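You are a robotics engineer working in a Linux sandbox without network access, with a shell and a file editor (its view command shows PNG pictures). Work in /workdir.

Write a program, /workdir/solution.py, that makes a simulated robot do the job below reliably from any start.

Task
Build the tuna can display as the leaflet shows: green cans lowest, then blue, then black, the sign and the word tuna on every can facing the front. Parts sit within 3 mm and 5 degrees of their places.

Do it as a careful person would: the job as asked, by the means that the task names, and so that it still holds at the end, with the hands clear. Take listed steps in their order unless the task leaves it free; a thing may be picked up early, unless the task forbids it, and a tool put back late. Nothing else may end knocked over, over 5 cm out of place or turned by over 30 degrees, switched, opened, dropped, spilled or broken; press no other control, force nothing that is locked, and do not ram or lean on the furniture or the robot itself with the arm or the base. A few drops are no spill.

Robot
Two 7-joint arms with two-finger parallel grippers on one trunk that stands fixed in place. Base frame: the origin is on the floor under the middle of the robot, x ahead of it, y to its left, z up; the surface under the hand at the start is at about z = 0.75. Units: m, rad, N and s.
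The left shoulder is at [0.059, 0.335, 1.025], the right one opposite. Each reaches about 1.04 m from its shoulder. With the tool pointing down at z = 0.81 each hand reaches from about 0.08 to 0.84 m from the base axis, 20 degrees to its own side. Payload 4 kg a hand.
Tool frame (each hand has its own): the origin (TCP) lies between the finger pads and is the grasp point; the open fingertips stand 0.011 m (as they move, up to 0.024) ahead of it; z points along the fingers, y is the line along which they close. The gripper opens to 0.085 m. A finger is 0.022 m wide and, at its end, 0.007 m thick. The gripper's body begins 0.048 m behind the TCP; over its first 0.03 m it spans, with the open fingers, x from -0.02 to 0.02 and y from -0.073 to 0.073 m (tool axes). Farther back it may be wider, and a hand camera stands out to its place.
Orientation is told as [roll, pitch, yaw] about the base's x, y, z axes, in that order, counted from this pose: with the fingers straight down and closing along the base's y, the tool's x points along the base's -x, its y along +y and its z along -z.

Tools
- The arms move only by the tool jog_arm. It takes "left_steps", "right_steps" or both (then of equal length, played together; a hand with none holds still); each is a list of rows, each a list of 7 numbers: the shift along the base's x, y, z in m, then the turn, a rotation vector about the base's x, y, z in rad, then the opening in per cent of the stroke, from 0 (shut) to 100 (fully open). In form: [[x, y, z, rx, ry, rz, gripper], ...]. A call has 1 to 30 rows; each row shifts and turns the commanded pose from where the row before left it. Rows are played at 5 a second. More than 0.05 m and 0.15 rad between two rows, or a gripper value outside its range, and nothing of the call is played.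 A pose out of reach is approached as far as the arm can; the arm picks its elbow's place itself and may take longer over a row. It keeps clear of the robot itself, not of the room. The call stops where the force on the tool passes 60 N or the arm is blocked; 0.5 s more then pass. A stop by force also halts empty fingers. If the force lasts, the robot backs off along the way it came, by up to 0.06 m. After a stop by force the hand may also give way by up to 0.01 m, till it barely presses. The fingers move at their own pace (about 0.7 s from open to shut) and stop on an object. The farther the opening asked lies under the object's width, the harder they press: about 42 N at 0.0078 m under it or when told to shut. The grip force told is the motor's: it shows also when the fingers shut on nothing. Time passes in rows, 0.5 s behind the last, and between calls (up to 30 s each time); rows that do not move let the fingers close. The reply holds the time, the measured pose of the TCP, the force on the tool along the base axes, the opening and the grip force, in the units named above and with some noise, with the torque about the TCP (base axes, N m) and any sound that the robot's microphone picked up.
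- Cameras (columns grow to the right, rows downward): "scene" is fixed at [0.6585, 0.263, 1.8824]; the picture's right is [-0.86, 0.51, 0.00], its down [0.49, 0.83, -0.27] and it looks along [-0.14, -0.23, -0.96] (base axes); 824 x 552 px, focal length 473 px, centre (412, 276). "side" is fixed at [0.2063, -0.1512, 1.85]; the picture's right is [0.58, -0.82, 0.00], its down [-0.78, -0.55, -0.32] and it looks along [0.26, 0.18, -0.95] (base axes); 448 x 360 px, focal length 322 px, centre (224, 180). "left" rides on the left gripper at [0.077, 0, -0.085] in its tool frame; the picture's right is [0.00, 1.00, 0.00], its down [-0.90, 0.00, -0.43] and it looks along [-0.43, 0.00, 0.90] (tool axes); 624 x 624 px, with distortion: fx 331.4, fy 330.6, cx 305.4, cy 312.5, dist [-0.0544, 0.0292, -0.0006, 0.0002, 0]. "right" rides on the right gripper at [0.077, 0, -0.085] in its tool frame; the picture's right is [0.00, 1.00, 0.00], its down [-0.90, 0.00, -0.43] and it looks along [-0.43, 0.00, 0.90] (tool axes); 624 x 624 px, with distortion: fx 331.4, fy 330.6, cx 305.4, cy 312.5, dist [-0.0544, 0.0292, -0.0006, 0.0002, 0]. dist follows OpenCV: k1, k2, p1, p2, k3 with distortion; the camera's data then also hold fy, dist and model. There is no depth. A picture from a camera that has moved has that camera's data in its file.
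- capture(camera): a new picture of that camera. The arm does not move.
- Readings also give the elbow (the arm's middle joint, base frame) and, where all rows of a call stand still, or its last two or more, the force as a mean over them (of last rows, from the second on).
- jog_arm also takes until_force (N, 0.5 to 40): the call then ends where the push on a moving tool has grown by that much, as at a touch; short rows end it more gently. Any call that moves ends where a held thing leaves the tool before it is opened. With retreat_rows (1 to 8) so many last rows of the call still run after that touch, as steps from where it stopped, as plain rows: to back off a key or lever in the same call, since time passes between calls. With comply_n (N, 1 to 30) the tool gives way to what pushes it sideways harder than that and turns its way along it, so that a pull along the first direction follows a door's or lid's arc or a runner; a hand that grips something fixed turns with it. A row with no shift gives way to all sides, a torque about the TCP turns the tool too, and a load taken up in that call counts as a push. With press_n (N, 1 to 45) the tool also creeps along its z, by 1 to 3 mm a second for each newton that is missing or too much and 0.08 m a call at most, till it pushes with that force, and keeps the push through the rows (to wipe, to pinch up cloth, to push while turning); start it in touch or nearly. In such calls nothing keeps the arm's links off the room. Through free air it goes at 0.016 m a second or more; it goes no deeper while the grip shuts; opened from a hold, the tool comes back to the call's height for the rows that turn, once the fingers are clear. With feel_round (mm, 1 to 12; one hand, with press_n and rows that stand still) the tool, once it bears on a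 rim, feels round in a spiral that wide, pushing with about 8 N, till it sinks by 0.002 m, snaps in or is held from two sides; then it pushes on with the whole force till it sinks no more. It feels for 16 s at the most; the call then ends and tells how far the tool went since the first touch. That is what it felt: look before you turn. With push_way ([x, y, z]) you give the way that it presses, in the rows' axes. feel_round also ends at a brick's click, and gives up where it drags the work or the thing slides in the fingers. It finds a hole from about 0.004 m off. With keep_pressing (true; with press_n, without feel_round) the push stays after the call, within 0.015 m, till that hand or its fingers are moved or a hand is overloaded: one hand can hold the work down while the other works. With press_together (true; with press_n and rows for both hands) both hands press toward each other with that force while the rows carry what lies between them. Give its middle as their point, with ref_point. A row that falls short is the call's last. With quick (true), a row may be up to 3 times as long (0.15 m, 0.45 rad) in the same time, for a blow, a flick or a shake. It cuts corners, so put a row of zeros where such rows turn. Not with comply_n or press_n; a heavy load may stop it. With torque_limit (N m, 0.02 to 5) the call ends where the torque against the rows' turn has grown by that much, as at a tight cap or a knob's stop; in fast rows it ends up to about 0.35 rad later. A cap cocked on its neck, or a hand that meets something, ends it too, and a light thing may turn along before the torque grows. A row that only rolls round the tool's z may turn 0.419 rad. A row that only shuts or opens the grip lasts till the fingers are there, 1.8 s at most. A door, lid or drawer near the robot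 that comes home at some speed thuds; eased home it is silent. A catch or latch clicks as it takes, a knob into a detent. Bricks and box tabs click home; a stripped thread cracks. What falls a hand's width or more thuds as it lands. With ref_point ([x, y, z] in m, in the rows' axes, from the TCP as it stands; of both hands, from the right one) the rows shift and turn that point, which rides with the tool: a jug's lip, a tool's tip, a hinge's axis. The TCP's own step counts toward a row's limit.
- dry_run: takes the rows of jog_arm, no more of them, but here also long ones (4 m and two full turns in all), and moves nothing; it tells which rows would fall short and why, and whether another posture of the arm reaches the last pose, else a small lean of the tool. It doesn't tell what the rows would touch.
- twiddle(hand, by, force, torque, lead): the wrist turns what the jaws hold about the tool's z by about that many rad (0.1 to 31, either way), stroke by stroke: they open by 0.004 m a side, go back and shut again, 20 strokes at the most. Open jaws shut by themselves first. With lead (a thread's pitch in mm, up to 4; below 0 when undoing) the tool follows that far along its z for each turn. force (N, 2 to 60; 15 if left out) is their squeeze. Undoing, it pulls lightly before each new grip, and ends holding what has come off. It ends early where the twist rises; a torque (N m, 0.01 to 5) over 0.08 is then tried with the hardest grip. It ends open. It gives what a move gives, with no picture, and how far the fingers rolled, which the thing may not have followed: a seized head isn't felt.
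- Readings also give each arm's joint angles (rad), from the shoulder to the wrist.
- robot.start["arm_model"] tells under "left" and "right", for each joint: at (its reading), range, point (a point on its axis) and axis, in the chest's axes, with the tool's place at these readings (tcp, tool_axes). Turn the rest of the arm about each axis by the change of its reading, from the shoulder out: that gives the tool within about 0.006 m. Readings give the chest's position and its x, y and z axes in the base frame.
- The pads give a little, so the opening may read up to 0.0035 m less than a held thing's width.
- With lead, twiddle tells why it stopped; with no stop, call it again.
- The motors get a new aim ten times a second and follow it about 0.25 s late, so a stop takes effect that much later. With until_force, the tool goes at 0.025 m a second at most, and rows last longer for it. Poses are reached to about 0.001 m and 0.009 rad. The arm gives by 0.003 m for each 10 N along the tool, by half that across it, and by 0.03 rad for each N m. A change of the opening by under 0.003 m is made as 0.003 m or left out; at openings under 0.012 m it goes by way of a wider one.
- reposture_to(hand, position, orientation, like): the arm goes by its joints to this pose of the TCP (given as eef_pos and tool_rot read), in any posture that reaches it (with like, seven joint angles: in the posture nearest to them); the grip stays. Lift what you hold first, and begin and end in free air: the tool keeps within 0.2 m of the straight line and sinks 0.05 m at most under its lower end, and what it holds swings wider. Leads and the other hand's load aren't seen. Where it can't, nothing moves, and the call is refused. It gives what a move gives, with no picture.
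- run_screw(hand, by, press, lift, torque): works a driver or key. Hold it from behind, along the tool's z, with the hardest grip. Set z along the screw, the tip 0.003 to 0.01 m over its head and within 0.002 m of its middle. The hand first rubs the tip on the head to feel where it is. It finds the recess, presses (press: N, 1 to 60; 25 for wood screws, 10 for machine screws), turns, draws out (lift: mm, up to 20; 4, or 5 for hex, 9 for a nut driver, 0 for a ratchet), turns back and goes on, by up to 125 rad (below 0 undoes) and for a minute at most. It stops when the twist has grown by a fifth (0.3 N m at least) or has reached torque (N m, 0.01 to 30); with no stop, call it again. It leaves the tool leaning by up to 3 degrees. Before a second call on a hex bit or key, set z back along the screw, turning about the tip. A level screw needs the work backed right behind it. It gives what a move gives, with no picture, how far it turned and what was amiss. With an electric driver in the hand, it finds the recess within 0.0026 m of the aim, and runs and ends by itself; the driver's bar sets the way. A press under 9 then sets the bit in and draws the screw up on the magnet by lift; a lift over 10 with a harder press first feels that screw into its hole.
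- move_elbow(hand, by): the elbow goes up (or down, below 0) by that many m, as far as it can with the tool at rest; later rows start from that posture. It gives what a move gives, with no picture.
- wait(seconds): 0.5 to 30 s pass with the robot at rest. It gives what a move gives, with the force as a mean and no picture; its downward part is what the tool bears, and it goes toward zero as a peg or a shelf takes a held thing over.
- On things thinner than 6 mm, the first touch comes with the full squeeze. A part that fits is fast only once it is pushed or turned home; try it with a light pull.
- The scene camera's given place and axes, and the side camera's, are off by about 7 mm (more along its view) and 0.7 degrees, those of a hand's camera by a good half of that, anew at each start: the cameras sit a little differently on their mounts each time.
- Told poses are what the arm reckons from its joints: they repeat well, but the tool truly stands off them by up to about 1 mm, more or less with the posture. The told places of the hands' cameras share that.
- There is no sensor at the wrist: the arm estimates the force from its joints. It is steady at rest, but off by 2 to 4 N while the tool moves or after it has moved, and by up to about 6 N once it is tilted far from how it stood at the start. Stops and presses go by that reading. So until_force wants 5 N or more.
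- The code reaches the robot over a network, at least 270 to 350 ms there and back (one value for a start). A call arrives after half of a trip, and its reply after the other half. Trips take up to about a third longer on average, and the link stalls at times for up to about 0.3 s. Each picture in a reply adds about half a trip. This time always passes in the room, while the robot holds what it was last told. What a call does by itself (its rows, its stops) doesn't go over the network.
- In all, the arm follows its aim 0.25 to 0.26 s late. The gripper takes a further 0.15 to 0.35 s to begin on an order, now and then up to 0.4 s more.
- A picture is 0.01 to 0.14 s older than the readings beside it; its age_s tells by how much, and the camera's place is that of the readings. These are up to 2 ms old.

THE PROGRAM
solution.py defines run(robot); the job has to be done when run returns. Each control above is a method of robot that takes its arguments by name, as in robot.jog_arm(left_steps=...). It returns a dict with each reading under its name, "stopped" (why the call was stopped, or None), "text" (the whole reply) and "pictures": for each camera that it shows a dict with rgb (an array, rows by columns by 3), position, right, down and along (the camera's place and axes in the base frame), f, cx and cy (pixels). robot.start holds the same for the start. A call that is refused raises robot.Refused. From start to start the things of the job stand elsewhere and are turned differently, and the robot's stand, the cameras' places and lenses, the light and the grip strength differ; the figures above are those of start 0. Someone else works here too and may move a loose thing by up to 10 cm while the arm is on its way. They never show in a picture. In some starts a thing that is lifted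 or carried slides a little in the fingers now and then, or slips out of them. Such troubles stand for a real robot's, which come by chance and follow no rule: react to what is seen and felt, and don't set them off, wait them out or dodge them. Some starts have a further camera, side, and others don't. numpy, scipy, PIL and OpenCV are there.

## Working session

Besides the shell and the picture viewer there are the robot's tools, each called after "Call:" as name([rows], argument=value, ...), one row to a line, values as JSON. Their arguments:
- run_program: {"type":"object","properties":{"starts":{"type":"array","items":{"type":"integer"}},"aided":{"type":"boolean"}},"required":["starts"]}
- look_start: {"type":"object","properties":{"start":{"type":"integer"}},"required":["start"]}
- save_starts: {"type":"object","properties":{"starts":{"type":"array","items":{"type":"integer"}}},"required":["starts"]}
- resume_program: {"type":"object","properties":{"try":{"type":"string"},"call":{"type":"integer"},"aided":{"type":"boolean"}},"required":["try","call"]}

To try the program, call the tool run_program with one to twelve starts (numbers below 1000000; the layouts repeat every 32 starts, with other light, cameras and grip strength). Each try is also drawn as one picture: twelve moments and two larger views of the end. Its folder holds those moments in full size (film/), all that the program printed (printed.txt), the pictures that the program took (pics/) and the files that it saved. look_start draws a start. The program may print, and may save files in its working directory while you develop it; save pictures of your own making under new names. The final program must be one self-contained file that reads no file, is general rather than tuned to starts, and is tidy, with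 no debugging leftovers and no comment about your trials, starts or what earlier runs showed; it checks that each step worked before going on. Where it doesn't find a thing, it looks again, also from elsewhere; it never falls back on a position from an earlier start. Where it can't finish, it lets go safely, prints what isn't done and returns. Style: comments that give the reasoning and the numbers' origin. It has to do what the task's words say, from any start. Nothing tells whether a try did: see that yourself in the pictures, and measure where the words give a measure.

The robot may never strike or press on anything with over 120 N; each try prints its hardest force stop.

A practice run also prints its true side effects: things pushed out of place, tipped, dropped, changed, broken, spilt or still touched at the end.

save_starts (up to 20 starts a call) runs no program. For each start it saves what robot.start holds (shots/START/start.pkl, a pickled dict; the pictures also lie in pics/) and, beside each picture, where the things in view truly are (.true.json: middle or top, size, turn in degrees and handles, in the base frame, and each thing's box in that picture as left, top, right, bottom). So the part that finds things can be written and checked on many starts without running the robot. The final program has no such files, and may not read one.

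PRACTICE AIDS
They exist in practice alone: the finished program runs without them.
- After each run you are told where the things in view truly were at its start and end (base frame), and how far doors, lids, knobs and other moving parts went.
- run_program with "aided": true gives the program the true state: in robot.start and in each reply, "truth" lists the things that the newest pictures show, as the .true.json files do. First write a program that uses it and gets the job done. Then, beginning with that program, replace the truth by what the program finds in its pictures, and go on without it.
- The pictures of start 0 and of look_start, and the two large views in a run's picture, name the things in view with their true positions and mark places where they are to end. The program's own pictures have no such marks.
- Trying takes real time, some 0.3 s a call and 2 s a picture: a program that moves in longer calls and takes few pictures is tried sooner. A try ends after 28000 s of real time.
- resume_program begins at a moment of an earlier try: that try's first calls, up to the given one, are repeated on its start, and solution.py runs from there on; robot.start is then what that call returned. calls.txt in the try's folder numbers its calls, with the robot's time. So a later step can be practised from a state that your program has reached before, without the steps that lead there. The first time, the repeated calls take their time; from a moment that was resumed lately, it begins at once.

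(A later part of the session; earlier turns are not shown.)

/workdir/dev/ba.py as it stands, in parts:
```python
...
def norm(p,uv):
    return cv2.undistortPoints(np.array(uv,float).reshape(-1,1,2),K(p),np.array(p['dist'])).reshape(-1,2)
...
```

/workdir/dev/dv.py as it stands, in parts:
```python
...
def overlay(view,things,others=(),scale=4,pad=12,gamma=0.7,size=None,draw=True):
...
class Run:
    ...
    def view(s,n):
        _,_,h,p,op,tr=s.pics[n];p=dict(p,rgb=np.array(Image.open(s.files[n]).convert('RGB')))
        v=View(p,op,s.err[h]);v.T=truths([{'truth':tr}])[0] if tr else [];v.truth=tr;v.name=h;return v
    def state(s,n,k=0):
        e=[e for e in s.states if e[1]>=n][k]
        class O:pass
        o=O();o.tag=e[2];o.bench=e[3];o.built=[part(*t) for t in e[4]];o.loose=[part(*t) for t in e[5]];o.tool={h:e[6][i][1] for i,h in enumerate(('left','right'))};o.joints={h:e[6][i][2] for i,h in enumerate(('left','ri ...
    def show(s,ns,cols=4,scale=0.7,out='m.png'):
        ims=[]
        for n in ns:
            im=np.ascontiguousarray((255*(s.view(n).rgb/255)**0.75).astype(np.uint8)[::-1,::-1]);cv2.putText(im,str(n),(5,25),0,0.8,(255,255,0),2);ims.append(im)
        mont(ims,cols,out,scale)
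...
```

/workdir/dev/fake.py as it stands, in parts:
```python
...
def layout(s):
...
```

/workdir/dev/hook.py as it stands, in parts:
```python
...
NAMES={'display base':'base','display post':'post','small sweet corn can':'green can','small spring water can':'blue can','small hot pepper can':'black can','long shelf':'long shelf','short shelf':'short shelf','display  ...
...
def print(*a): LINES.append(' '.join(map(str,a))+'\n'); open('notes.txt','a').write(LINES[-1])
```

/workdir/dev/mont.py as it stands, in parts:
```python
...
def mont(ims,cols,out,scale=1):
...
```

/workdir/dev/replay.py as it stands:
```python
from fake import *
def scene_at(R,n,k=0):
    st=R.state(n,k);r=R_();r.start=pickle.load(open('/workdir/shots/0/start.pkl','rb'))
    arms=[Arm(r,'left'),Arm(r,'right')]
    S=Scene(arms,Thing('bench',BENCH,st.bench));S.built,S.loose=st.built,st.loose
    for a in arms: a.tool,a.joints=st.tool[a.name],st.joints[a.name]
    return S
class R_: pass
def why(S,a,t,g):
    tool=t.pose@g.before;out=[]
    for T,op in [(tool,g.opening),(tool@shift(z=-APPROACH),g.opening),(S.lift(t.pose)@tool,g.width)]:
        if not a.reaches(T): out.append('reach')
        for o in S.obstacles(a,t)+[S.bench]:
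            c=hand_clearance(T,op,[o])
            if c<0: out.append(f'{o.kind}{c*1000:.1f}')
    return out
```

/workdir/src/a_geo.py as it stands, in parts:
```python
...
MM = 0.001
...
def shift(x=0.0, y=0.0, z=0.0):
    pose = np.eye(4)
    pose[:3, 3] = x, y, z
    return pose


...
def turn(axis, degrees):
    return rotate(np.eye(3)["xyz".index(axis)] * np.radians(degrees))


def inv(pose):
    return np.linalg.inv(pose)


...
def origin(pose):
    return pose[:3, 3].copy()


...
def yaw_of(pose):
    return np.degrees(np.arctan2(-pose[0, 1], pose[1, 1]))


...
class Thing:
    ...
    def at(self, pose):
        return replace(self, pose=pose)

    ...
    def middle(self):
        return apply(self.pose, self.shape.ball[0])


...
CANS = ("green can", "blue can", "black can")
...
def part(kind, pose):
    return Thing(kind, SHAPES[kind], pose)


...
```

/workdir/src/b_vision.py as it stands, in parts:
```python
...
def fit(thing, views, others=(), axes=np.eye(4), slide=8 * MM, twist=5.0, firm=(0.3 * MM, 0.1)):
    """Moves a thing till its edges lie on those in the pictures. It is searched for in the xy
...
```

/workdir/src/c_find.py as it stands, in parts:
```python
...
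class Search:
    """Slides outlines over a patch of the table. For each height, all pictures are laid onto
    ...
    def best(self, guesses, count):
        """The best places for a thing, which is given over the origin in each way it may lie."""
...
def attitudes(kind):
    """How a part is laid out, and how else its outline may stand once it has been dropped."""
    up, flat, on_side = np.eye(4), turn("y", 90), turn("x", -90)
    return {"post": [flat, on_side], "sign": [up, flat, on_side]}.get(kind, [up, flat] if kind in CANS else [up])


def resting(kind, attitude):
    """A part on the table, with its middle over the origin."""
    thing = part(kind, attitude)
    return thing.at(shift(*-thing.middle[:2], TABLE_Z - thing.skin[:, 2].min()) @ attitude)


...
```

```bash
cd /workdir && cat src/b_vision.py
```

```text
from a_geo import *  # DEV
# ---------------------------------------------------------------------------- pictures

class View:
    """A picture from a hand camera, with the camera's pose set right by its mount error."""

    def __init__(self, picture, opening, mount_error):
        self.rgb = np.asarray(picture["rgb"], np.float32)
        self.focal = np.array([picture["f"], picture.get("fy", picture["f"])])
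        self.centre = np.array([picture["cx"], picture["cy"]])
        self.distortion = picture.get("dist", np.zeros(5))
        axes = np.array([picture["right"], picture["down"], picture["along"]]).T
        self.told = shift(*picture["position"])
        self.told[:3, :3] = Rotation.from_matrix(axes).as_matrix()
        self.pose = self.told @ mount_error
        self.tool = self.told @ inv(CAMERA_MOUNT)
        self.hand = [p.at(self.tool @ p.pose) for p in hand_pieces(round(opening / MM))]

    @property
    def eye(self):
        return origin(self.pose)

    def would_see(self, tool, points, others):
        """Which points this camera would see with the tool at another pose."""
        back = self.tool @ inv(tool)
        return self.sees(apply(back, points), [other.at(back @ other.pose) for other in others], 3 * MM)

    def project(self, points):
        local = apply(inv(self.pose), points)
        depth = np.maximum(local[..., 2], 1e-3)
        x, y = np.clip(local[..., 0] / depth, -9, 9), np.clip(local[..., 1] / depth, -9, 9)
        k1, k2, p1, p2, k3 = self.distortion
        r2 = x * x + y * y
        radial = 1 + r2 * (k1 + r2 * (k2 + r2 * k3))
        bent = np.stack([x * radial + 2 * p1 * x * y + p2 * (r2 + 2 * x * x),
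                         y * radial + 2 * p2 * x * y + p1 * (r2 + 2 * y * y)], axis=-1)
        return bent * self.focal + self.centre

    def sees(self, points, others=(), grow=1.5 * MM):
        """Which points are in the picture and hidden neither by the hand nor by the others."""
        flat = np.reshape(points, (-1, 3))
        pixels = self.project(flat)
        seen = ((pixels > 5) & (pixels < np.array(self.rgb.shape[1::-1]) - 6)).all(axis=1)
        for thing in (*self.hand, *others):
            seen[seen] = ~thing.hides(flat[seen], self.eye, grow)
        return seen.reshape(np.shape(points)[:-1])

    def sample(self, pixels):
        grid = np.asarray(pixels, np.float32).reshape(len(pixels), -1, 2)
        colours = cv2.remap(self.rgb, grid, None, cv2.INTER_LINEAR, borderMode=cv2.BORDER_REPLICATE)
        return colours.reshape(*np.shape(pixels)[:-1], 3)

    def colours(self, points):
        return self.sample(self.project(points))

    def flatten(self, grid, others=(), grow=3 * MM):
        """The picture laid onto a grid of points, and where that is valid."""
        seen = self.sees(grid[::4, ::4], others, grow).repeat(4, axis=0).repeat(4, axis=1)
        seen = ndimage.minimum_filter(seen[:grid.shape[0], :grid.shape[1]], 7)
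        return self.colours(grid), seen


def plane_grid(pose, x_range, y_range, step):
    x, y = np.meshgrid(np.arange(*x_range, step), np.arange(*y_range, step), indexing="ij")
    return apply(pose, np.stack([x, y, 0 * x], axis=-1))


def small_move(values):
    return shift(*values[:3]) @ rotate(values[3:6])


def contrast(rgb):
    """A grey picture without its shading."""
    grey = cv2.GaussianBlur(rgb.mean(axis=2), None, 1.0)
    return np.clip(128 * grey / (cv2.GaussianBlur(grey, None, 12) + 1), 0, 255).astype(np.uint8)


def match_corners(a, b, valid, spacing):
    """Corners in the valid part of picture a, and where they are in picture b."""
    spots = cv2.goodFeaturesToTrack(a, 60, 0.05, spacing, mask=valid.astype(np.uint8), blockSize=7)
    if spots is None:
        return np.zeros((2, 0, 2))
    a, b = (np.where(ndimage.maximum_filter(valid, 25), flat, 128).astype(np.uint8) for flat in (a, b))
    flow = dict(winSize=(25, 25), maxLevel=3)
    there = cv2.calcOpticalFlowPyrLK(a, b, spots, None, **flow)[0]
    back = cv2.calcOpticalFlowPyrLK(b, a, there, None, **flow)[0]
    good = np.linalg.norm(back - spots, axis=2)[:, 0] < 0.3
    return np.array([spots[good, 0], there[good, 0]], float)


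def calibrate(views, sheet):
    """The camera's mount error, from several views of the leaflet, whose face is the xy plane
    of sheet. With the right error, all views put a printed corner at one spot of one plane.
    Also gives what scatter is left, in m."""
    step = 0.6 * MM
    grid = plane_grid(sheet, (0, SHEET_HEIGHT), (-SHEET_WIDTH / 2, SHEET_WIDTH / 2), step)
    flats = [view.flatten(grid, grow=8 * MM) for view in views]
    flats = [(contrast(rgb), ndimage.minimum_filter(seen, 25)) for rgb, seen in flats]

    def rays(view, spots):
        points = apply(sheet, np.c_[spots[:, ::-1] * step - [0, SHEET_WIDTH / 2], 0 * spots[:, 0]])
        return apply(inv(view.pose), points)

    pairs = []
    for (a, (flat_a, seen_a)), (b, (flat_b, seen_b)) in itertools.combinations(zip(views, flats), 2):
        here, there = match_corners(flat_a, flat_b, seen_a & seen_b, 16)
        if len(here) >= 5:
            pairs.append(((a, rays(a, here)), (b, rays(b, there))))
    if len(pairs) < len(views):
        return np.eye(4), 1.0

    def misses(values):
        to_plane = inv(sheet @ small_move([0, 0, *values[6:], 0]))

        def hits(view, ways):
            camera = to_plane @ view.told @ small_move(values)
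            ways = ways @ camera[:3, :3].T
            return camera[:2, 3] - ways[:, :2] * camera[2, 3] / ways[:, 2:]

        return np.concatenate([hits(*a) - hits(*b) for a, b in pairs]).ravel() / MM

    values = optimize.least_squares(misses, np.zeros(9), loss="soft_l1", x_scale=0.005).x
    result = optimize.least_squares(misses, values, loss="cauchy", f_scale=0.4, x_scale=0.005)
    return small_move(result.x), np.median(abs(result.fun)) * MM


# ---------------------------------------------------------------------------- fitting edges

FAINT_EDGE = 0.03    # change of brightness per pixel that counts half; grain gives about 0.01


def edge_profiles(thing, view, others, frame, reach):
    """For each edge point in view: how steeply the picture gets brighter across it, in steps of
    half a pixel up to reach, and by how many pixels each small move of frame shifts it."""
    points, ways = thing.shape.edges(apply(inv(thing.pose), view.eye))
    points, ways = apply(thing.pose, points), ways @ thing.pose[:3, :3].T
    seen = view.sees(points, others)
    points, ways = points[seen], ways[seen]
    if not seen.any():
        return np.zeros((0, 4 * reach + 1)), np.zeros((0, 6))
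    pixels = view.project(points)
    along = unit(view.project(points + 1e-4 * ways) - pixels)
    across = along[:, ::-1] * [1, -1]
    offsets = np.arange(-2 * reach - 6, 2 * reach + 7) / 2
    lines = pixels[:, None] + offsets[:, None] * across[:, None]
    profile = np.mean([view.sample(lines + s * along[:, None]) for s in range(-2, 3)], axis=0)
    slope = 2 * ndimage.gaussian_filter1d(profile, 1.6, axis=1, order=1)
    level = ndimage.uniform_filter1d(profile.mean(axis=2), 25, axis=1) + 20
    if reach <= 6:  # one level for the whole profile leaves its peaks exactly where they are
        level = level.mean(axis=1, keepdims=True)
    strength = np.copysign(np.sqrt((slope ** 2).mean(axis=2)) / level, slope.sum(axis=2))[:, 6:-6]
    axes = frame[:3, :3].T
    moves = [*axes, *(np.cross(axis, points - origin(frame)) for axis in axes)]
    shifts = [((view.project(points + 1e-5 * m) - pixels) * across).sum(axis=1) / 1e-5 for m in moves]
    return strength, np.stack(shifts, axis=1)


def saturate(strength):
    return strength ** 2 / (strength ** 2 + FAINT_EDGE ** 2)


def all_profiles(thing, views, others, axes, reach):
    """Also gives a function that moves the thing along and about the axes, set at its middle."""
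    frame = axes.copy()
    frame[:3, 3] = thing.middle
    slopes, shifts = zip(*(edge_profiles(thing, view, others, frame, reach) for view in views))
    return (np.concatenate(slopes), np.concatenate(shifts),
            lambda values: thing.at(frame @ small_move(values) @ inv(frame) @ thing.pose))


def try_poses(thing, views, others, axes, slide, twist):
    """Parallel edges lie only 2 to 5 mm apart, so all poses are tried, on ever finer grids."""
    span, coarseness = np.array([slide, slide, np.radians(twist)]), np.inf
    while coarseness > 2:
        _, shifts, _ = all_profiles(thing, views, others, axes, 1)
        if len(shifts) < 20:
            break
        sweep = abs(shifts[:, [0, 1, 5]]) * span
        reach = int(min(sweep.sum(axis=1).max(), 150)) + 2
        slopes, shifts, moved = all_profiles(thing, views, others, axes, reach)
        some = np.arange(0, len(shifts), 1 + len(shifts) // 700)
        counts = np.clip(np.ceil(np.percentile(sweep, 90, axis=0) / 1.5), 0, 9).astype(int)
        coarseness = max((np.percentile(sweep, 90, axis=0) / np.maximum(counts, 1)).max(), 1)
        table = ndimage.maximum_filter1d(saturate(slopes[some]), int(coarseness) | 1, axis=1)
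        table = ndimage.gaussian_filter1d(table, 0.6 * coarseness, axis=1)
        tries = np.array(list(itertools.product(
            *(np.arange(-n, n + 1) * s / max(n, 1) for n, s in zip(counts, span)))))
        places = (2 * (tries @ shifts[some][:, [0, 1, 5]].T + reach) + 0.5).astype(np.int16)
        scores = table[np.arange(len(some)), np.clip(places, 0, 4 * reach)].mean(axis=1)
        x, y, spin = tries[np.argmax(scores - 0.01 * ((tries / (span + 1e-9)) ** 2).sum(axis=1))]
        thing, span = moved([x, y, 0, 0, 0, spin]), span / 3
    return thing


def refine(thing, views, others, axes, slide, twist, firm):
    """Robust least squares on the nearest peak of each profile. Blur lets bright things look
    larger and dark ones smaller, by about 0.2 pixels: that is a seventh unknown."""
    prior = 1 / np.array([*[min(slide, 5 * MM)] * 2, firm[0], *np.radians([firm[1], firm[1], max(twist, 0.01)]), 0.25])
    total = np.zeros(7)
    for allowed, reach in ((0.8 * MM, 10), (0.5 * MM, 6), (0.3 * MM, 4), (0.15 * MM, 4), (0.1 * MM, 4)):
        slopes, shifts, moved = all_profiles(thing, views, others, axes, reach)
        if len(shifts) < 20:
            return thing, 0.0
        tolerance = np.hypot(0.6, allowed * np.linalg.norm(shifts[:, :3], axis=1))
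        offsets = np.arange(1 - 2 * reach, 2 * reach) / 2
        left, here, right = abs(slopes[:, :-2]), abs(slopes[:, 1:-1]), abs(slopes[:, 2:])
        peaks = (here >= left) & (here > right)
        nearness = np.exp(-0.5 * (offsets / (1.5 * tolerance[:, None])) ** 2)
        best = np.argmax(peaks * np.minimum(here, 3 * FAINT_EDGE) * nearness, axis=1)
        left, here, right, peak, slope = (values[np.arange(len(best)), best]
                                          for values in (left, here, right, peaks, slopes[:, 1:-1]))
        shifts = np.c_[shifts, -np.sign(slope)]
        miss = (offsets[best] + 0.25 * peak * (right - left) / (2 * here - left - right + 1e-9)
                - shifts[:, 6] * (0.2 + total[6]))
        found = peak * saturate(here)
        # Neighbouring points share their errors, so that ten count as about one.
        weight = found / (1 + (miss / tolerance) ** 2) ** 2 / (10 * 0.5 ** 2)
        values = np.linalg.solve(shifts.T * weight @ shifts + np.diag(prior ** 2),
                                 shifts.T @ (weight * miss) - prior ** 2 * total)
        total += values
        thing = moved(values)
    return thing, np.mean(found * (abs(miss) < 2 * tolerance))


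def likelier(near, far):
    """One of two fits. The farther one is from the expected one, the better it has to be."""
    return far if far[1] > near[1] + 0.01 + 8 * distance(far[0].pose, near[0].pose) else near


def fit(thing, views, others=(), axes=np.eye(4), slide=8 * MM, twist=5.0, firm=(0.3 * MM, 0.1)):
    """Moves a thing till its edges lie on those in the pictures. It is searched for in the xy
    plane of axes (the table, or the finger pads) as far as slide and twist; it leaves that plane
    by about firm (m, degrees). Gives the thing and the share of its edges that were found."""
    if thing.kind in CANS and abs(thing.pose[:3, 2] @ axes[:3, 2]) > 0.9:
        twist = 0  # its outline doesn't tell that
    levels = (0, -firm[0], firm[0]) if firm[0] >= MM else (0,)
    starts = [try_poses(thing.at(shift(*level * axes[:3, 2]) @ thing.pose), views, others, axes, slide, twist)
              for level in levels]
    near, *far = (refine(start, views, others, axes, slide, twist, firm) for start in (thing, *starts))
    return likelier(near, max(far, key=lambda found: found[1]))


def track_label(can, before, guess, view):
    """Follows a can's print from the view before into a new one, where the can is near the guess.
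    That tells its distance far better than its outline does. Gives the can, or None."""
    step, eye = 0.3 * MM, apply(inv(can.pose), before.eye)

    def wall(spots):
        radians = np.arctan2(eye[1], eye[0]) + (spots[..., 0] - 110) * step / LABEL.radius
        return LABEL.wall(radians, spots[..., 1] * step)

    grid = wall(np.stack(np.meshgrid(np.arange(220), np.arange(126)), axis=-1))
    facing = (unit(eye - grid) * unit(grid * [1, 1, 0])).sum(axis=2)
    valid = (facing > 0.3) & (abs(grid[..., 2] - 18 * MM) < 12 * MM)
    known = contrast(before.colours(apply(can.pose, grid)))
    for _ in range(3):
        here, there = match_corners(known, contrast(view.colours(apply(guess.pose, grid))), valid, 6)
        if len(here) < 12:
            return None
        pixels = view.project(apply(guess.pose, wall(there)))
        result = optimize.least_squares(
            lambda values: (view.project(apply(guess.pose @ small_move(values), wall(here))) - pixels).ravel(),
            np.zeros(6), loss="cauchy", f_scale=0.3, x_scale=[MM] * 3 + [0.03] * 3)
        guess = guess.at(guess.pose @ small_move(result.x))
    track_label.info = len(here), np.median(abs(result.fun))  # DEV
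    return guess if np.median(abs(result.fun)) < 0.4 else None
```

```bash
cd /workdir/dev && cat > t.py <<'E'
from replay import *
R=Run('014_start11')
a=[n for n in R.pics if n<=74][-4:];b=[n for n in R.pics if n<=806][-4:]
print(a,b)
R.show(a+b,4,0.62)
E
OMP_NUM_THREADS=1 python3 t.py
```

```text
[62, 66, 70, 74] [794, 798, 802, 806]
```

View /workdir/dev/m.png

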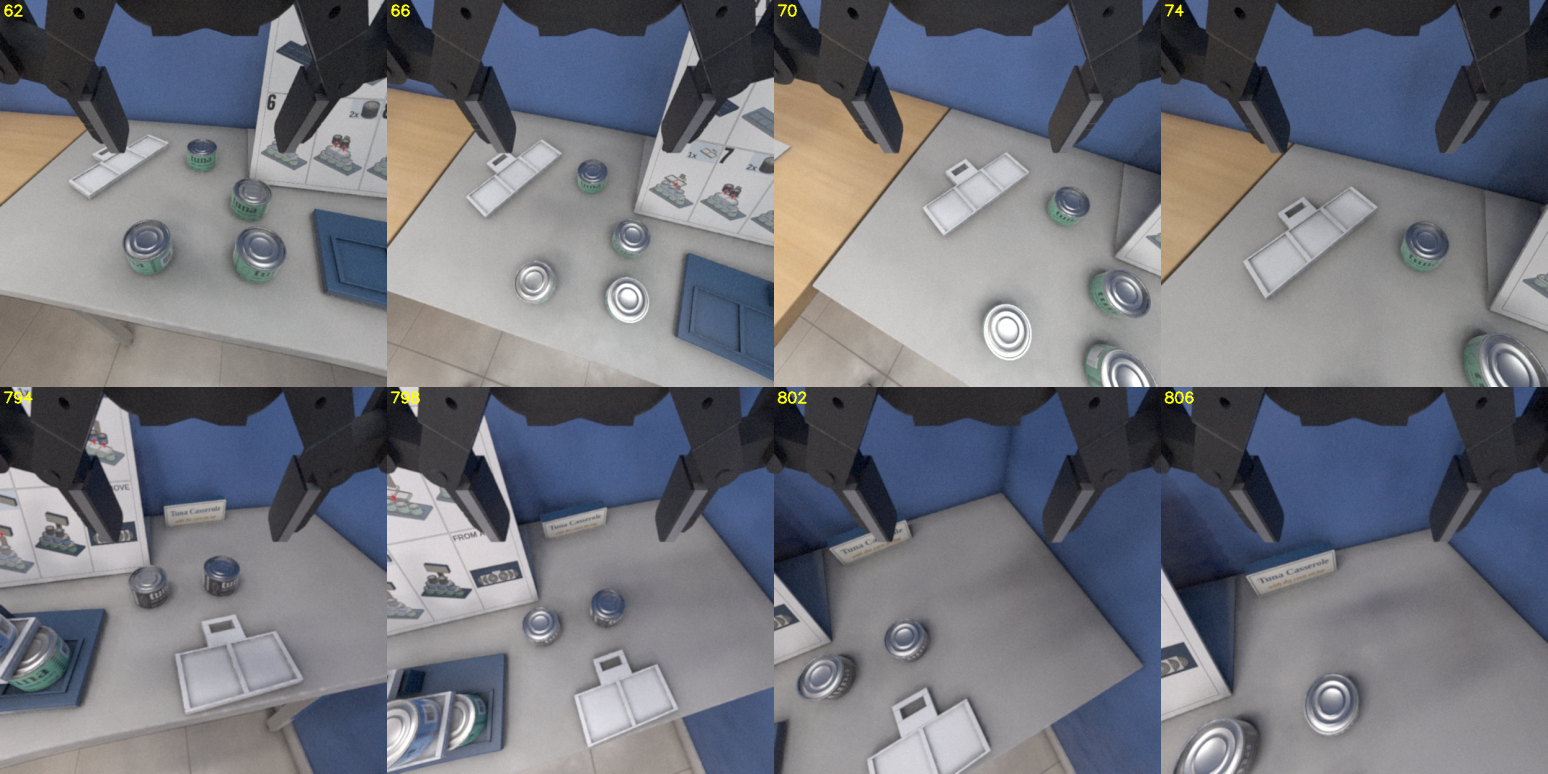

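```bash
cd /workdir/dev && cat > t.py <<'E'
from replay import *
R=Run('014_start11')
for last,kinds,side in((74,['long shelf','short shelf'],1),(806,['sign'],-1)):
    V=[R.view(n) for n in [n for n in R.pics if n<=last][-4:]];st=R.state(last)
    x,y,_=origin(st.bench)
    search=Search(V,(x-.44,x+.02),sorted([y-.1*side,y+.62*side]),2*MM,[st.leaflet]);known=[st.leaflet]+st.built
    for kind in kinds:
        for ia,att in enumerate(attitudes(kind)):
            G=search.best([resting(kind,turn('z',yaw)@att) for yaw in range(0,180 if kind=='sign' else 360,4)],4)
            for g,sc in zip(G,search.last):
                f,q=fit(g,V,known,slide=4*MM,twist=3);print(kind,ia,round(sc,2),round(q,2),np.round(f.middle*1000),round(yaw_of(f.pose)))
    print([(t.kind,np.round(t.middle*1000),yaw_of(t.pose)) for t in V[0].T if t.kind in kinds])
E
OMP_NUM_THREADS=1 python3 t.py
```

```text
long shelf 0 0.6 0.61 [694. 460. 755.] 64
long shelf 0 0.53 0.6 [679. 430. 755.] -116
long shelf 0 0.37 0.42 [625. 456. 755.] -116
long shelf 0 0.35 0.39 [744. 438. 755.] 64
short shelf 0 0.5 0.58 [652. 443. 755.] -116
short shelf 0 0.48 0.62 [668. 475. 755.] 64
short shelf 0 0.47 0.52 [706. 417. 755.] -116
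short shelf 0 0.46 0.57 [721. 447. 756.] 64
[('long shelf', array([696., 463., 756.]), np.float64(64.0)), ('short shelf', array([ 728., -291.,  756.]), np.float64(3.0000000000000004))]
sign 0 0.47 0.5 [ 823. -299.  775.] 2
sign 0 0.4 0.49 [ 797. -299.  775.] 4
sign 0 0.34 0.29 [ 741. -220.  775.] 88
sign 0 0.34 0.48 [ 821. -274.  775.] 4
sign 1 0.44 0.45 [ 486. -292.  762.] 4
sign 1 0.42 0.6 [ 838. -299.  762.] 4
sign 1 0.38 0.41 [ 815. -300.  762.] 4
sign 1 0.36 0.21 [ 481. -509.  762.] 0
sign 2 0.41 0.25 [ 647. -173.  815.] -44
sign 2 0.37 0.13 [ 469. -272.  815.] 39
sign 2 0.35 0.26 [ 624. -185.  815.] 49
sign 2 0.34 0.13 [ 644. -119.  815.] -41
[('sign', array([ 821., -299.,  775.]), np.float64(4.0))]
```

```bash
cd /workdir && for s in 9 37; do echo == $s; awk '/PLAN sign/{p=1} p' runs/014_start$s/notes.txt | grep -v "support\|miss \[" | cut -c1-150 | sed 's/the commanded pose.*//' ; done
```

```text
== 9
761/759 t1450 PLAN sign right post -90.00 30.00
771/771 t1467 pick 0.93 sign err[-0.7 -0.2 -0.5] 0.1d
772/771 t1470 gripped 23.90 [1.2 0.4 0.7]
774/774 t1471 centred 0.79 sign err[-0.6 0.1 -1.2] -0.7d tilt20 [-0.6 1.2 0.4][-0.1 0.0 -0.5]
   STOP 777 stopped in row 6 (right hand): the held thing left the tool; 
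The right arm was stopped in row 6 (right hand): the held thing left the tool; 
799/799 t1504 survey sign err[-0.4 -0.6 -0.2] -0.2d
801/799 t1516 PLAN sign right bench 45.00 90.00
812/812 t1539 pick 0.88 sign err[-0.0 0.5 -0.3] -0.1d
   STOP 813 stopped in row 2 (right hand): the held thing left the tool; 
813/812 t1543 gripped 0.00 [0.6 2.1 0.5]
The fingers didn't get the sign.
835/835 t1575 survey sign err[-1.1 -1.6 -0.2] -0.4d
Not done: There is no sign that a hand can bring. Still to be placed: sign
== 37
1101/1098 t2004 PLAN sign right post 90.00 15.00
1112/1112 t2025 pick 0.85 sign err[-0.3 -0.4 -2.6] -0.4d
1113/1112 t2028 gripped 24.10 [1.1 2.6 7.7]
1115/1115 t2029 centred 0.40 sign err[-3.0 -4.7 3.6] -0.2d tilt31 [1.1 -2.5 -0.6][0.2 -0.1 0.2]
1120/1120 t2040 held 0.51 sign err[1.6 -6.2 2.1] 0.7d [-0.2 -2.7 -2.3][-2.6 0.0 0.3]
1124/1124 t2044 held 0.58 sign err[1.5 -4.8 4.2] 0.1d [0.1 0.2 -0.7][-0.2 -0.2 -0.2]
1128/1128 t2048 held 0.60 sign err[1.9 -4.6 3.6] 0.4d [0.1 -1.1 -1.4][-1.4 -0.3 0.0]
1130/1128 t2052 post 0.98 post err[0.4 -0.8 -2.7] -0.9d tilt1 [0.3 -0.8 -1.8][0.5 -0.4 0.0]
1133/1133 t2055 held 0.60 sign err[-0.1 -4.1 3.4] -0.4d tilt2 [-1.8 1.5 -1.6][0.1 -0.1 -0.3]
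1136/1136 t2059 held 0.62 sign err[-0.9 -3.5 4.3] 0.2d [-1.6 2.2 -0.4][0.7 -0.3 -0.2]
1139/1139 t2063 held 0.63 sign err[-0.2 -2.7 4.0] 0.2d tilt1 [-1.4 2.0 -0.5][0.8 -0.3 -0.2]
1142 stop stopped in row 6  [1.3, 0.2, 2.1] 1.349
1142/1139 t2069 down True [1.3 0.2 2.1] [1.3 -0.4 8.0]
1144/1144 t2070 held 0.61 sign err[-0.9 -3.0 5.5] 0.1d tilt1 [-1.7 1.9 0.7][0.2 -0.5 -0.3]
1144/1144 t2070 seat [-0.1 -0.0 8.2][-0.5 -0.1 -0.0]
   RETRY sign
1147/1147 t2075 held 0.61 sign err[0.3 -5.4 4.9] -0.1d tilt1 [-1.9 -0.6 0.2][-0.6 0.1 -0.6]
1151/1151 t2079 held 0.54 sign err[2.8 -4.9 4.8] 0.1d tilt1 [0.7 -0.7 0.5][-0.3 -0.0 -0.4]
1155/1155 t2084 held 0.61 sign err[1.3 -3.5 3.9] -0.1d tilt1 [-0.0 1.4 -0.7][0.4 0.3 -0.6]
1157/1155 t2087 post 0.97 post err[-0.0 -1.5 -1.6] 0.1d [-0.1 -0.5 -0.7][0.1 -0.4 0.0]
1160/1160 t2090 held 0.52 sign err[2.1 -3.7 4.6] -0.1d [0.2 0.5 -0.1][0.2 0.0 -0.5]
1163/1163 t2094 held 0.60 sign err[-0.2 -4.6 5.0] -0.6d [-2.1 -0.1 0.5][0.0 0.0 -0.5]
1166/1166 t2098 held 0.59 sign err[-0.7 -4.3 3.7] -0.2d [-2.0 0.3 -0.7][-0.1 -0.0 -0.7]
1169/1169 t2101 held? 0.50 sign err[2.0 -5.0 4.3] -0.5d
The sign has shifted too far in the fingers.
1175 stop stopped in row 5  [0.4, 1.6, 3.0] 1.021
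1196/1196 t2145 survey sign err[-0.7 -0.2 -0.6] -0.7d
1199/1196 t2159 PLAN sign right post 90.00 25.00
1210/1210 t2180 pick 0.92 sign err[-0.8 0.1 -2.4] -0.7d
1211/1210 t2183 gripped 24.10 [1.5 1.8 1.9]
1213/1213 t2184 centred 0.83 sign err[-1.0 -0.7 -2.2] -0.1d [-0.1 0.9 -0.4][-0.1 0.3 -0.3]
   SHORT [ 0.63   0.738  0.576  1.038 -0.782  1.45  -1.524]
   STOP 1218 stopped in row 5 (right hand): the held thing left the tool; 
The right arm was stopped in row 5 (right hand): the held thing left the tool; 
1241/1241 t2224 survey sign err[-0.6 -1.0 -0.4] 0.3d
Not done: There is no sign that a hand can bring. Still to be placed: sign
```

```bash
cd /workdir/dev && cat > t.py <<'E'
from replay import *
R=Run('014_start9');ims=[]
def im(R,n):
    i=np.ascontiguousarray((255*(R.view(n).rgb/255)**0.75).astype(np.uint8)[::-1,::-1]);cv2.putText(i,str(n),(5,25),0,0.8,(255,255,0),2);return i
ims+=[im(R,n) for n in (774,799,812,835)]
R=Run('014_start37')
ims+=[im(R,n) for n in (1112,1115,1133,1237)]
mont(ims,4,'m.png',0.62)
E
OMP_NUM_THREADS=1 python3 t.py
```

```text
(no output)
```

View /workdir/dev/m.png

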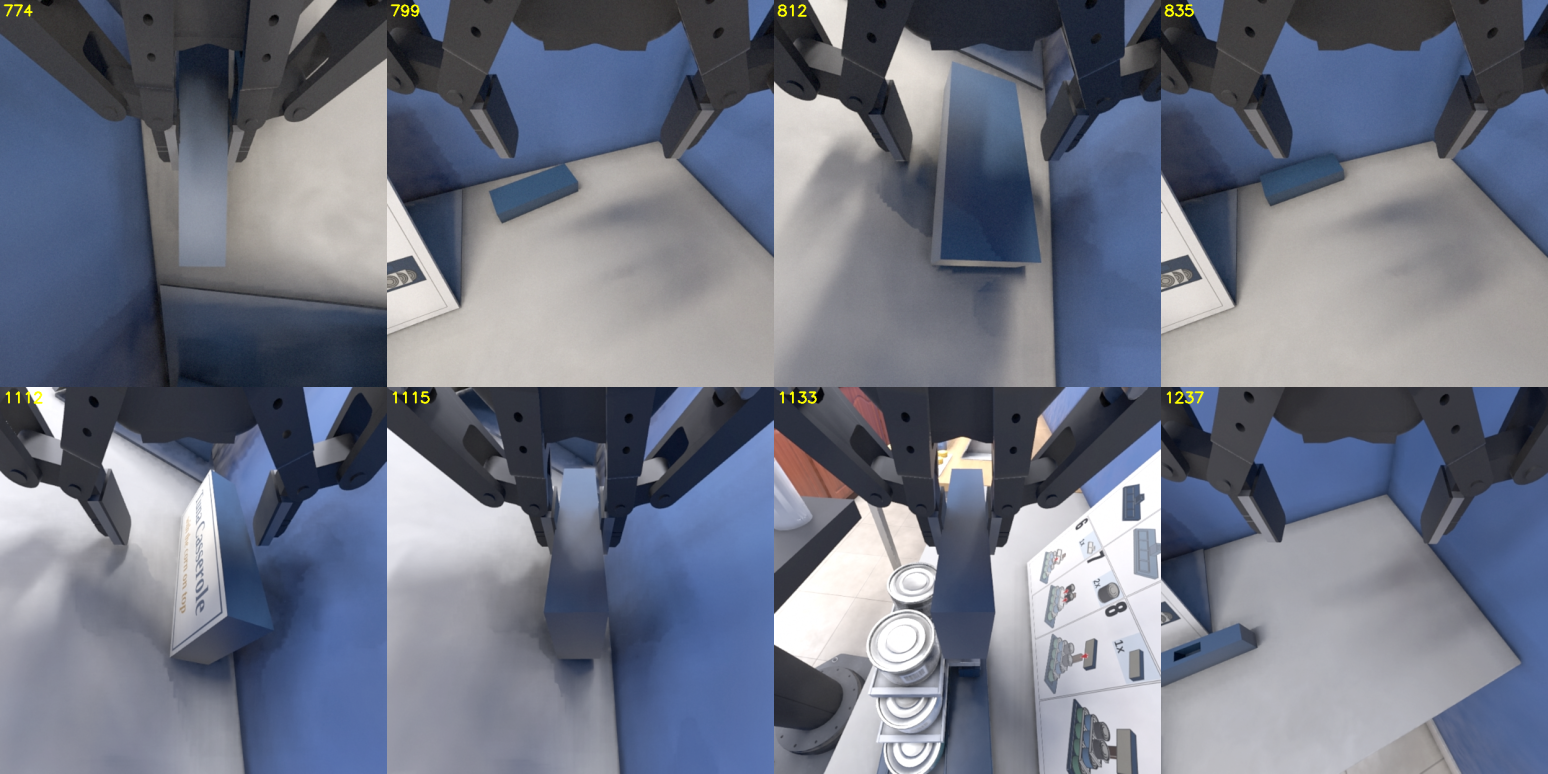

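```bash
cd /workdir && for d in runs/01[234]_start*; do echo "$(basename $d): picks $(grep -c ' gripped ' $d/notes.txt) | $(awk '/ PLAN /{k=$4" "$5} / gripped /{t=$2} /STOP.*left the tool|slipped out/{printf "DROP(%s) ",k} /SLID/{printf "slid(%s) ",k}' $d/notes.txt)"; done; grep -h "PLAN sign" runs/01[234]*/notes.txt | awk '{print $5,$6,$7,$8}' | sort | uniq -c; cd dev; cat > t.py <<'E'
from fake import *
for s in range(16):
    S=layout(s);B=origin(S.bench.pose)
    print(s,B[:2],*[f"{t.kind[:5]}({(t.middle[0]-B[0])*1000:.0f},{(t.middle[1]-B[1])*1000:.0f},{yaw_of(t.pose):.0f})" for t in S.built+S.loose if t.kind not in CANS])
E
python3 t.py
```

```text
012_start1: picks 16 | DROP(green can) DROP(green can) slid(blue can) DROP(blue can) slid(sign right) 
012_start2: picks 13 | 
012_start3: picks 13 | slid(short shelf) slid(sign right) 
012_start4: picks 0 | 
012_start5: picks 1 | 
012_start6: picks 18 | DROP(green can) DROP(green can) DROP(long shelf) DROP(blue can) slid(short shelf) slid(short shelf) slid(short shelf) slid(short shelf) 
012_start7: picks 0 | 
012_start8: picks 13 | slid(sign right) 
013_start10: picks 25 | slid(long shelf) slid(sign right) 
013_start11: picks 11 | slid(long shelf) slid(long shelf) slid(long shelf) slid(long shelf) slid(long shelf) slid(long shelf) slid(long shelf) slid(long shelf) slid(long shelf) slid(long shelf) slid(long shelf) 
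013_start12: picks 17 | DROP(green can) slid(blue can) slid(black can) DROP(black can) 
013_start13: picks 15 | DROP(green can) DROP(blue can) slid(blue can) slid(short shelf) slid(sign right) 
013_start14: picks 14 | slid(long shelf) slid(sign right) 
013_start15: picks 15 | slid(sign right) slid(sign right) 
013_start36: picks 0 | 
013_start37: picks 1 | slid(post right) slid(post right) slid(post right) 
013_start39: picks 30 | slid(long shelf) slid(long shelf) slid(long shelf) slid(long shelf) slid(long shelf) slid(long shelf) slid(long shelf) slid(long shelf) slid(long shelf) slid(long shelf) slid(long shelf) slid(long shelf) slid(sign right) slid(sign left) slid(sign left) slid(sign left) slid(sign left) slid(sign left) 
013_start9: picks 0 | 
014_start10: picks 16 | 
014_start11: picks 14 | DROP(long shelf) slid(blue can) 
014_start36: picks 1 | 
014_start37: picks 20 | DROP(post right) DROP(green can) DROP(black can) DROP(black can) DROP(sign right) 
014_start39: picks 14 | slid(sign right) 
014_start9: picks 19 | DROP(green can) DROP(blue can) DROP(short shelf) DROP(black can) DROP(sign right) DROP(sign right) 
     10 left post -90.00 15.00
      1 right True -90.00 15.00
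      2 right True 90.00 15.00
      2 right True 90.00 25.00
      1 right bench 45.00 90.00
      1 right bench 90.00 15.00
      8 right post -90.00 15.00
      1 right post -90.00 30.00
      4 right post 90.00 15.00
      8 right post 90.00 25.00
0 [0.87 0.01] base(-308,8,-6) post(-148,-443,-11) long (-117,354,1) short(-136,-320,-0) sign(-46,-305,5)
1 [0.92 0.06] base(-314,-4,-0) post(-169,-460,4) long (-120,456,95) short(-139,-319,-0) sign(-40,-352,8)
2 [0.87 0.06] base(-318,8,7) post(-154,-440,2) long (-136,388,-8) short(-143,-299,-6) sign(-43,-326,5)
3 [ 0.92 -0.09] base(-329,-9,-0) post(-124,-430,-6) long (-95,349,15) short(-138,-310,-0) sign(-49,-301,-8)
4 [ 0.92 -0.04] base(-316,-11,2) post(-252,-466,-8) long (-120,366,164) short(-118,-326,-7) sign(-30,-312,-178)
5 [0.87 0.02] base(-319,-7,9) post(-192,-456,11) long (-99,341,2) short(-132,-307,-1) sign(-34,-371,1)
6 [ 0.87 -0.05] base(-326,5,7) post(-174,-442,-6) long (-125,456,7) short(-150,-290,180) sign(-55,-340,-2)
7 [ 0.92 -0.04] base(-301,14,5) post(-200,-460,-7) long (-97,336,18) short(-133,-293,-1) sign(-43,-314,1)
8 [ 0.87 -0.06] base(-309,11,14) post(-204,-444,11) long (-153,370,1) short(-135,-311,3) sign(-45,-337,-3)
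9 [0.92 0.11] base(-277,1,1) post(-136,-461,6) long (-162,443,180) short(-134,-310,-3) sign(-50,-320,-5)
10 [ 0.87 -0.09] base(-287,-10,1) post(-208,-464,19) long (-91,359,-169) short(-129,-306,-0) sign(-41,-317,3)
11 [0.87 0.01] base(-317,-9,-6) post(-156,-413,4) long (-169,453,64) short(-138,-301,3) sign(-45,-309,4)
12 [0.97 0.01] base(-332,9,-0) post(-202,-483,15) long (-199,458,-91) short(-131,-300,-3) sign(-45,-326,3)
13 [0.92 0.01] base(-283,-5,-5) post(-126,-440,-21) long (-98,399,15) short(-125,-318,-0) sign(-48,-312,-2)
14 [ 0.87 -0.  ] base(-319,6,-3) post(-190,-464,4) long (-120,404,4) short(-140,-298,4) sign(-49,-330,-0)
15 [0.92 0.01] base(-278,10,1) post(-154,-444,10) long (-93,369,-173) short(-130,-313,3) sign(-34,-342,-5)
```

```bash
cd /workdir/dev && cat tslip2.py; for p in 012 013 014; do python3 tslip2.py $p; done 2>&1 | cut -c1-200; head -c 600 ../runs/014_start9/calls.txt
```

```text
from dv import *
import re
for d in sorted(glob.glob('/workdir/runs/'+sys.argv[1]+'*')):
    if not os.path.exists(d+'/notes.txt'): continue
    N=[(int(m[1]),m[2]) for m in re.finditer(r'STOP (\d+) stopped in row (\d+).*left the tool',open(d+'/notes.txt').read())]
    if not N: continue
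    R=Run(d.split('/')[-1]);T={int(l.split()[0]):float(l.split()[1]) for l in open(d+'/calls.txt') if l[0].isdigit()}
    for n,row in N:
        g=[e for e in R.states if e[2]=='gripped' and e[1]<n][-1];p=[e for e in R.states if e[2]=='pick' and e[1]<n][-1];t=part(*p[7][0])
        before=[u for m in R.pics if m<n for u in R.pics[m][5] or []]
        m=[m for m in R.pics if m>n];v=R.view(m[0])
        new=[u for k in m[:4] for u in R.pics[k][5] or [] if u['name'] in NAMES and not any(b['name']==u['name'] and np.linalg.norm(np.subtract(b['centre'],u['centre']))<.002 for b in before)]
        new={(u['name'],round(u['centre'][0],2),round(u['centre'][1],2)):u for u in new}
        print(d[-11:],t.kind,f'{T[n]-T[g[1]]:.1f}s after grip, row',row,'tool-pick',(origin(v.tool)-t.middle)*1000//1,[(NAMES[u['name']],((u['centre']-t.middle)*1000).round(),u['tilt']) for u in new.values()])
/012_start1 green can 2.3s after grip, row 4 tool-pick [-3. -1. 66.] [('green can', array([-6., 14., -0.]), 0)]
/012_start1 green can 6.7s after grip, row 1 tool-pick [-27. -78. 160.] []
/012_start1 blue can 6.1s after grip, row 15 tool-pick [  1. 245. 185.] [('blue can', array([ -2., 204.,   1.]), 0)]
/012_start6 green can 4.3s after grip, row 10 tool-pick [ -10. -209.   66.] [('green can', array([  -6., -126.,    1.]), 0)]
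/012_start6 green can 1.6s after grip, row 4 tool-pick [ 1.  0. 65.] []
/012_start6 long shelf 4.8s after grip, row 11 tool-pick [ -36. -114.  219.] [('long shelf', array([-27., -78.,   1.]), 0)]
/012_start6 blue can 1.7s after grip, row 4 tool-pick [-3.  0. 66.] [('blue can', array([-4., -5., -0.]), 0)]
013_start12 green can 1.8s after grip, row 5 tool-pick [ 2.  0. 61.] []
013_start12 black can 4.9s after grip, row 9 tool-pick [-23.  89. 182.] [('black can', array([-2., 74., -0.]), 0)]
013_start13 green can 4.4s after grip, row 7 tool-pick [ -16. -116.   71.] [('green can', array([ -7., -58.,   0.]), 0)]
013_start13 blue can 1.7s after grip, row 4 tool-pick [-3.  1. 71.] [('blue can', array([5., 3., 1.]), 0)]
014_start11 long shelf 3.6s after grip, row 4 tool-pick [ 6. 13. 80.] [('long shelf', array([4., 1., 1.]), 0)]
014_start37 post 3.4s after grip, row 4 tool-pick [10.  2. 79.] [('post', array([1., 3., 2.]), 90)]
014_start37 green can 1.8s after grip, row 4 tool-pick [-3. -2. 72.] [('green can', array([-4., -4.,  0.]), 0)]
014_start37 black can 5.4s after grip, row 12 tool-pick [-49. 191. 185.] [('black can', array([-33., 138.,   9.]), 17)]
014_start37 black can 5.3s after grip, row 11 tool-pick [-44. 145. 185.] [('black can', array([-30., 100.,   2.]), 0)]
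014_start37 sign 11.6s after grip, row 5 tool-pick [-49. 317. 202.] [('short shelf', array([-74., 305.,  79.]), 0), ('black can', array([-88., 274., 100.]), 0), ('black can', array([-96., 333., 100.])
/014_start9 green can 2.8s after grip, row 1 tool-pick [ 1.  1. 71.] [('green can', array([-5., 12.,  0.]), 0)]
/014_start9 blue can 1.7s after grip, row 4 tool-pick [ 1. -3. 71.] [('blue can', array([ 5., -2.,  1.]), 0)]
/014_start9 short shelf 3.6s after grip, row 4 tool-pick [17. -2. 79.] [('short shelf', array([ 2.,  1., -0.]), 0)]
/014_start9 black can 1.7s after grip, row 4 tool-pick [-1. -2. 71.] [('black can', array([7., 2., 0.]), 0)]
/014_start9 sign 5.8s after grip, row 6 tool-pick [-17.  -3. 218.] [('sign', array([ -9.,  -7., -12.]), 90)]
/014_start9 sign 73.6s after grip, row 2 tool-pick [-301.   65.  168.] [('sign', array([33.,  6.,  0.]), 90)]
1 3.0 s reposture_to
2 5.4 s reposture_to
3 6.7 s wait
4 7.0 s capture
5 8.6 s wait
6 8.9 s capture
7 9.7 s dry_run
8 12.7 s jog_arm
9 14.0 s wait
10 14.3 s capture
11 14.8 s dry_run
12 16.7 s jog_arm
13 18.0 s wait
14 18.4 s capture
15 18.9 s dry_run
16 21.2 s jog_arm
17 22.5 s wait
18 22.9 s capture
19 23.4 s dry_run
20 26.0 s jog_arm
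21 27.4 s wait
22 27.7 s capture
23 28.2 s dry_run
24 30.9 s jog_arm
25 32.2 s wait
26 32.5 s capture
27 33.1 s dry_run
28 38.0 s jog_arm
29 39.3 s wait
30 39.6 s capture
31 41.0 s dry_run
32 44.3 s jog_arm
33 44.7 s dry_run
34 48.5 s jog_arm
35 49.8 s wait
36 
```

```bash
cd /workdir/dev && cat > t.py <<'E'
from replay import *
R=Run('014_start37');ims=[]
for n in (1115,1120,1133):
    v=R.view(n);st=R.state(n);f=st.found[0];oth=st.built+[st.leaflet]
    tr=[t for t in v.truth if t['name']=='display sign'][0]
    pads=v.tool@turn('x',90)
    far=fit(f,[v],oth,pads,0.015,8,(0.5*MM,0.4))
    t=f.at(shift(*(tr['centre']-f.middle))@f.pose)
    nr=fit(t,[v],oth,pads,0.002,3,(0.5*MM,0.4))
    print(n,tr,far[1],(far[0].middle-tr['centre'])*1000,nr[1],(nr[0].middle-tr['centre'])*1000)
    ims+=[overlay(v,[f],size=600),overlay(v,[nr[0]],size=600)]
mont(ims,6,'m.png',1)
E
OMP_NUM_THREADS=1 python3 t.py
```

```text
1115 {'name': 'display sign', 'centre': [0.825, -0.345, 0.778], 'size': [0.13, 0.024, 0.05], 'yaw': -89.0, 'tilt': 31, 'foot_top_z': [0.75, 0.805]} 0.41820297 [-2.99 -4.34  3.51] 0.2239636 [ 0.73 -0.58 -1.5 ]
1120 {'name': 'display sign', 'centre': [0.583, 0.025, 0.973], 'size': [0.13, 0.024, 0.05], 'yaw': -82.0, 'tilt': 0, 'foot_top_z': [0.948, 0.998]} 0.5351915 [ 1.62 -6.17  2.11] 0.8490788 [-0.24 -0.49 -2.75]
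1133 {'name': 'display sign', 'centre': [0.583, 0.025, 0.953], 'size': [0.13, 0.024, 0.05], 'yaw': -82.0, 'tilt': 2, 'foot_top_z': [0.926, 0.981]} 0.7815937 [ 0.19 -3.55  0.41] 0.8275096 [ 0.16 -0.76 -1.71]
```

View /workdir/dev/m.png

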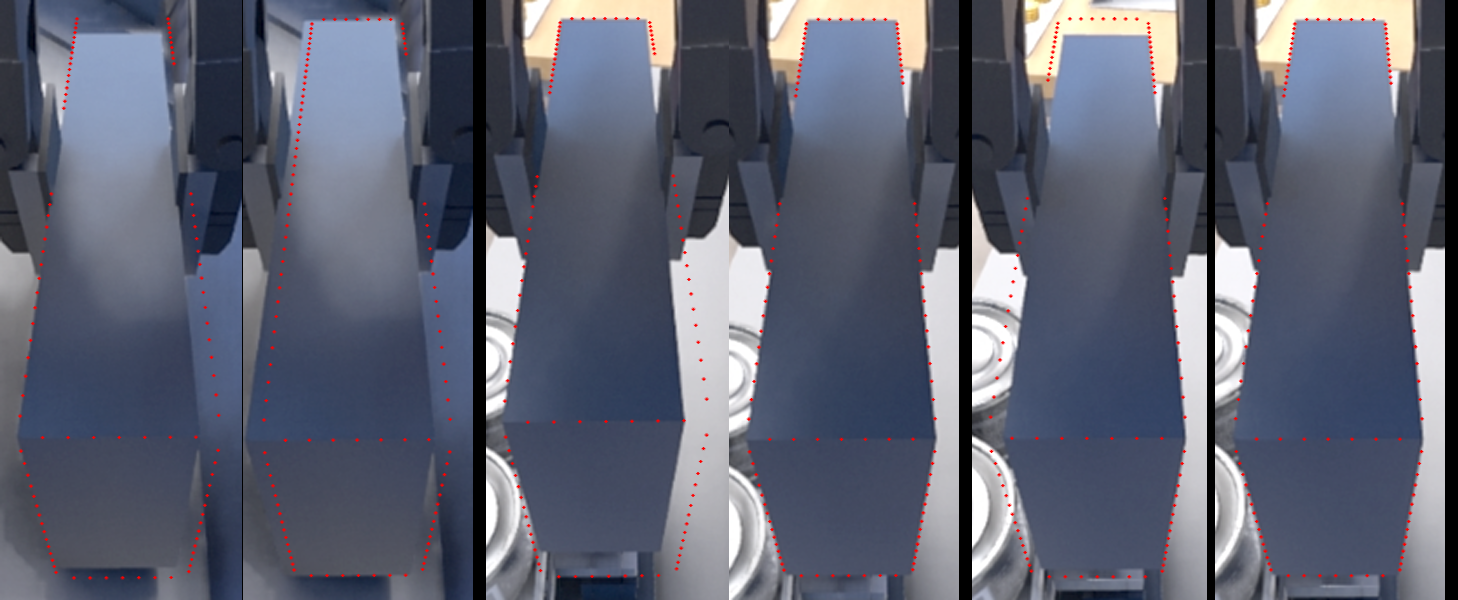

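```bash
cd /workdir/dev && cat > mkheld.py <<'E'
from replay import *
D=[]
for d in sorted(glob.glob('/workdir/runs/01[34]*')):
    R=Run(d.split('/')[-1]);cnt=Counter();kind=None
    for e in R.states:
        if e[2]=='gripped': cnt=Counter()
        if e[2] in('held','centred') and e[7] and e[7][0][0] not in CANS:
            cnt[e[2]]+=1
            if cnt[e[2]] not in (1,4): continue
            n=max(k for k in R.pics if k<=e[1]);v=R.view(n);st=R.state(e[1]);f=part(*e[7][0])
            tr=[t for t in v.truth if NAMES.get(t['name'])==f.kind]
            if not tr or sum(x[0]==d[-11:] and x[3].kind==f.kind for x in D)>=4: continue
            oth=[st.leaflet]+[o for o in st.built+st.loose if o.kind!=f.kind]
            t=f.at(shift(*(tr[0]['centre']-f.middle))@f.pose)
            ref,q=max((fit(g,[v],oth,v.tool@turn('x',90),0.003,3,(MM,0.6)) for g in (t,f)),key=lambda p:p[1])
            v.rgb=v.rgb.astype(np.uint8)
            D.append((d[-11:],n,v,ref,oth,q,e[2],(ref.middle-tr[0]['centre'])*1000))
pickle.dump(D,open('held2.pkl','wb'))
for k in ('post','long shelf','short shelf','sign'):
    for tag in('centred','held'):
        X=[x for x in D if x[3].kind==k and x[6]==tag]
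        lat=[(inv(x[2].tool)@x[3].pose)[1,3]*1000 for x in X]
        print(k,tag,len(X),np.percentile([x[5] for x in X],[0,10,50,100]),'err',np.percentile([np.linalg.norm(x[7]) for x in X],[50,90,100]),'lat',np.percentile(lat,[0,10,50,90,100]))
E
OMP_NUM_THREADS=1 python3 mkheld.py
```

```text
post centred 8 [0.91 0.92 0.94 0.97] err [1.52 1.81 1.99] lat [-0.14 -0.06  0.06  0.26  0.3 ]
post held 21 [0.9  0.94 0.97 0.99] err [1.17 2.   2.15] lat [-0.23 -0.1   0.05  0.32  0.44]
long shelf centred 9 [0.73 0.74 0.79 0.87] err [1.81 2.32 2.7 ] lat [0.23 0.24 0.35 0.72 1.05]
long shelf held 31 [0.64 0.65 0.72 0.85] err [ 1.35 18.59 25.35] lat [-52.21  -0.87   0.4    0.78   1.15]
short shelf centred 7 [0.65 0.69 0.73 0.78] err [0.86 2.32 2.54] lat [-51.95 -20.77   0.23   0.5    0.53]
short shelf held 22 [0.64 0.66 0.71 0.81] err [1.11 2.2  2.4 ] lat [-51.93  -0.29   0.14   0.33   0.38]
sign centred 7 [0.69 0.75 0.87 0.91] err [1.48 2.65 2.66] lat [-0.24 -0.15  0.01  0.18  0.21]
sign held 23 [0.71 0.83 0.88 0.93] err [1.11 2.5  4.46] lat [-0.37 -0.22 -0.05  0.23  0.47]
```

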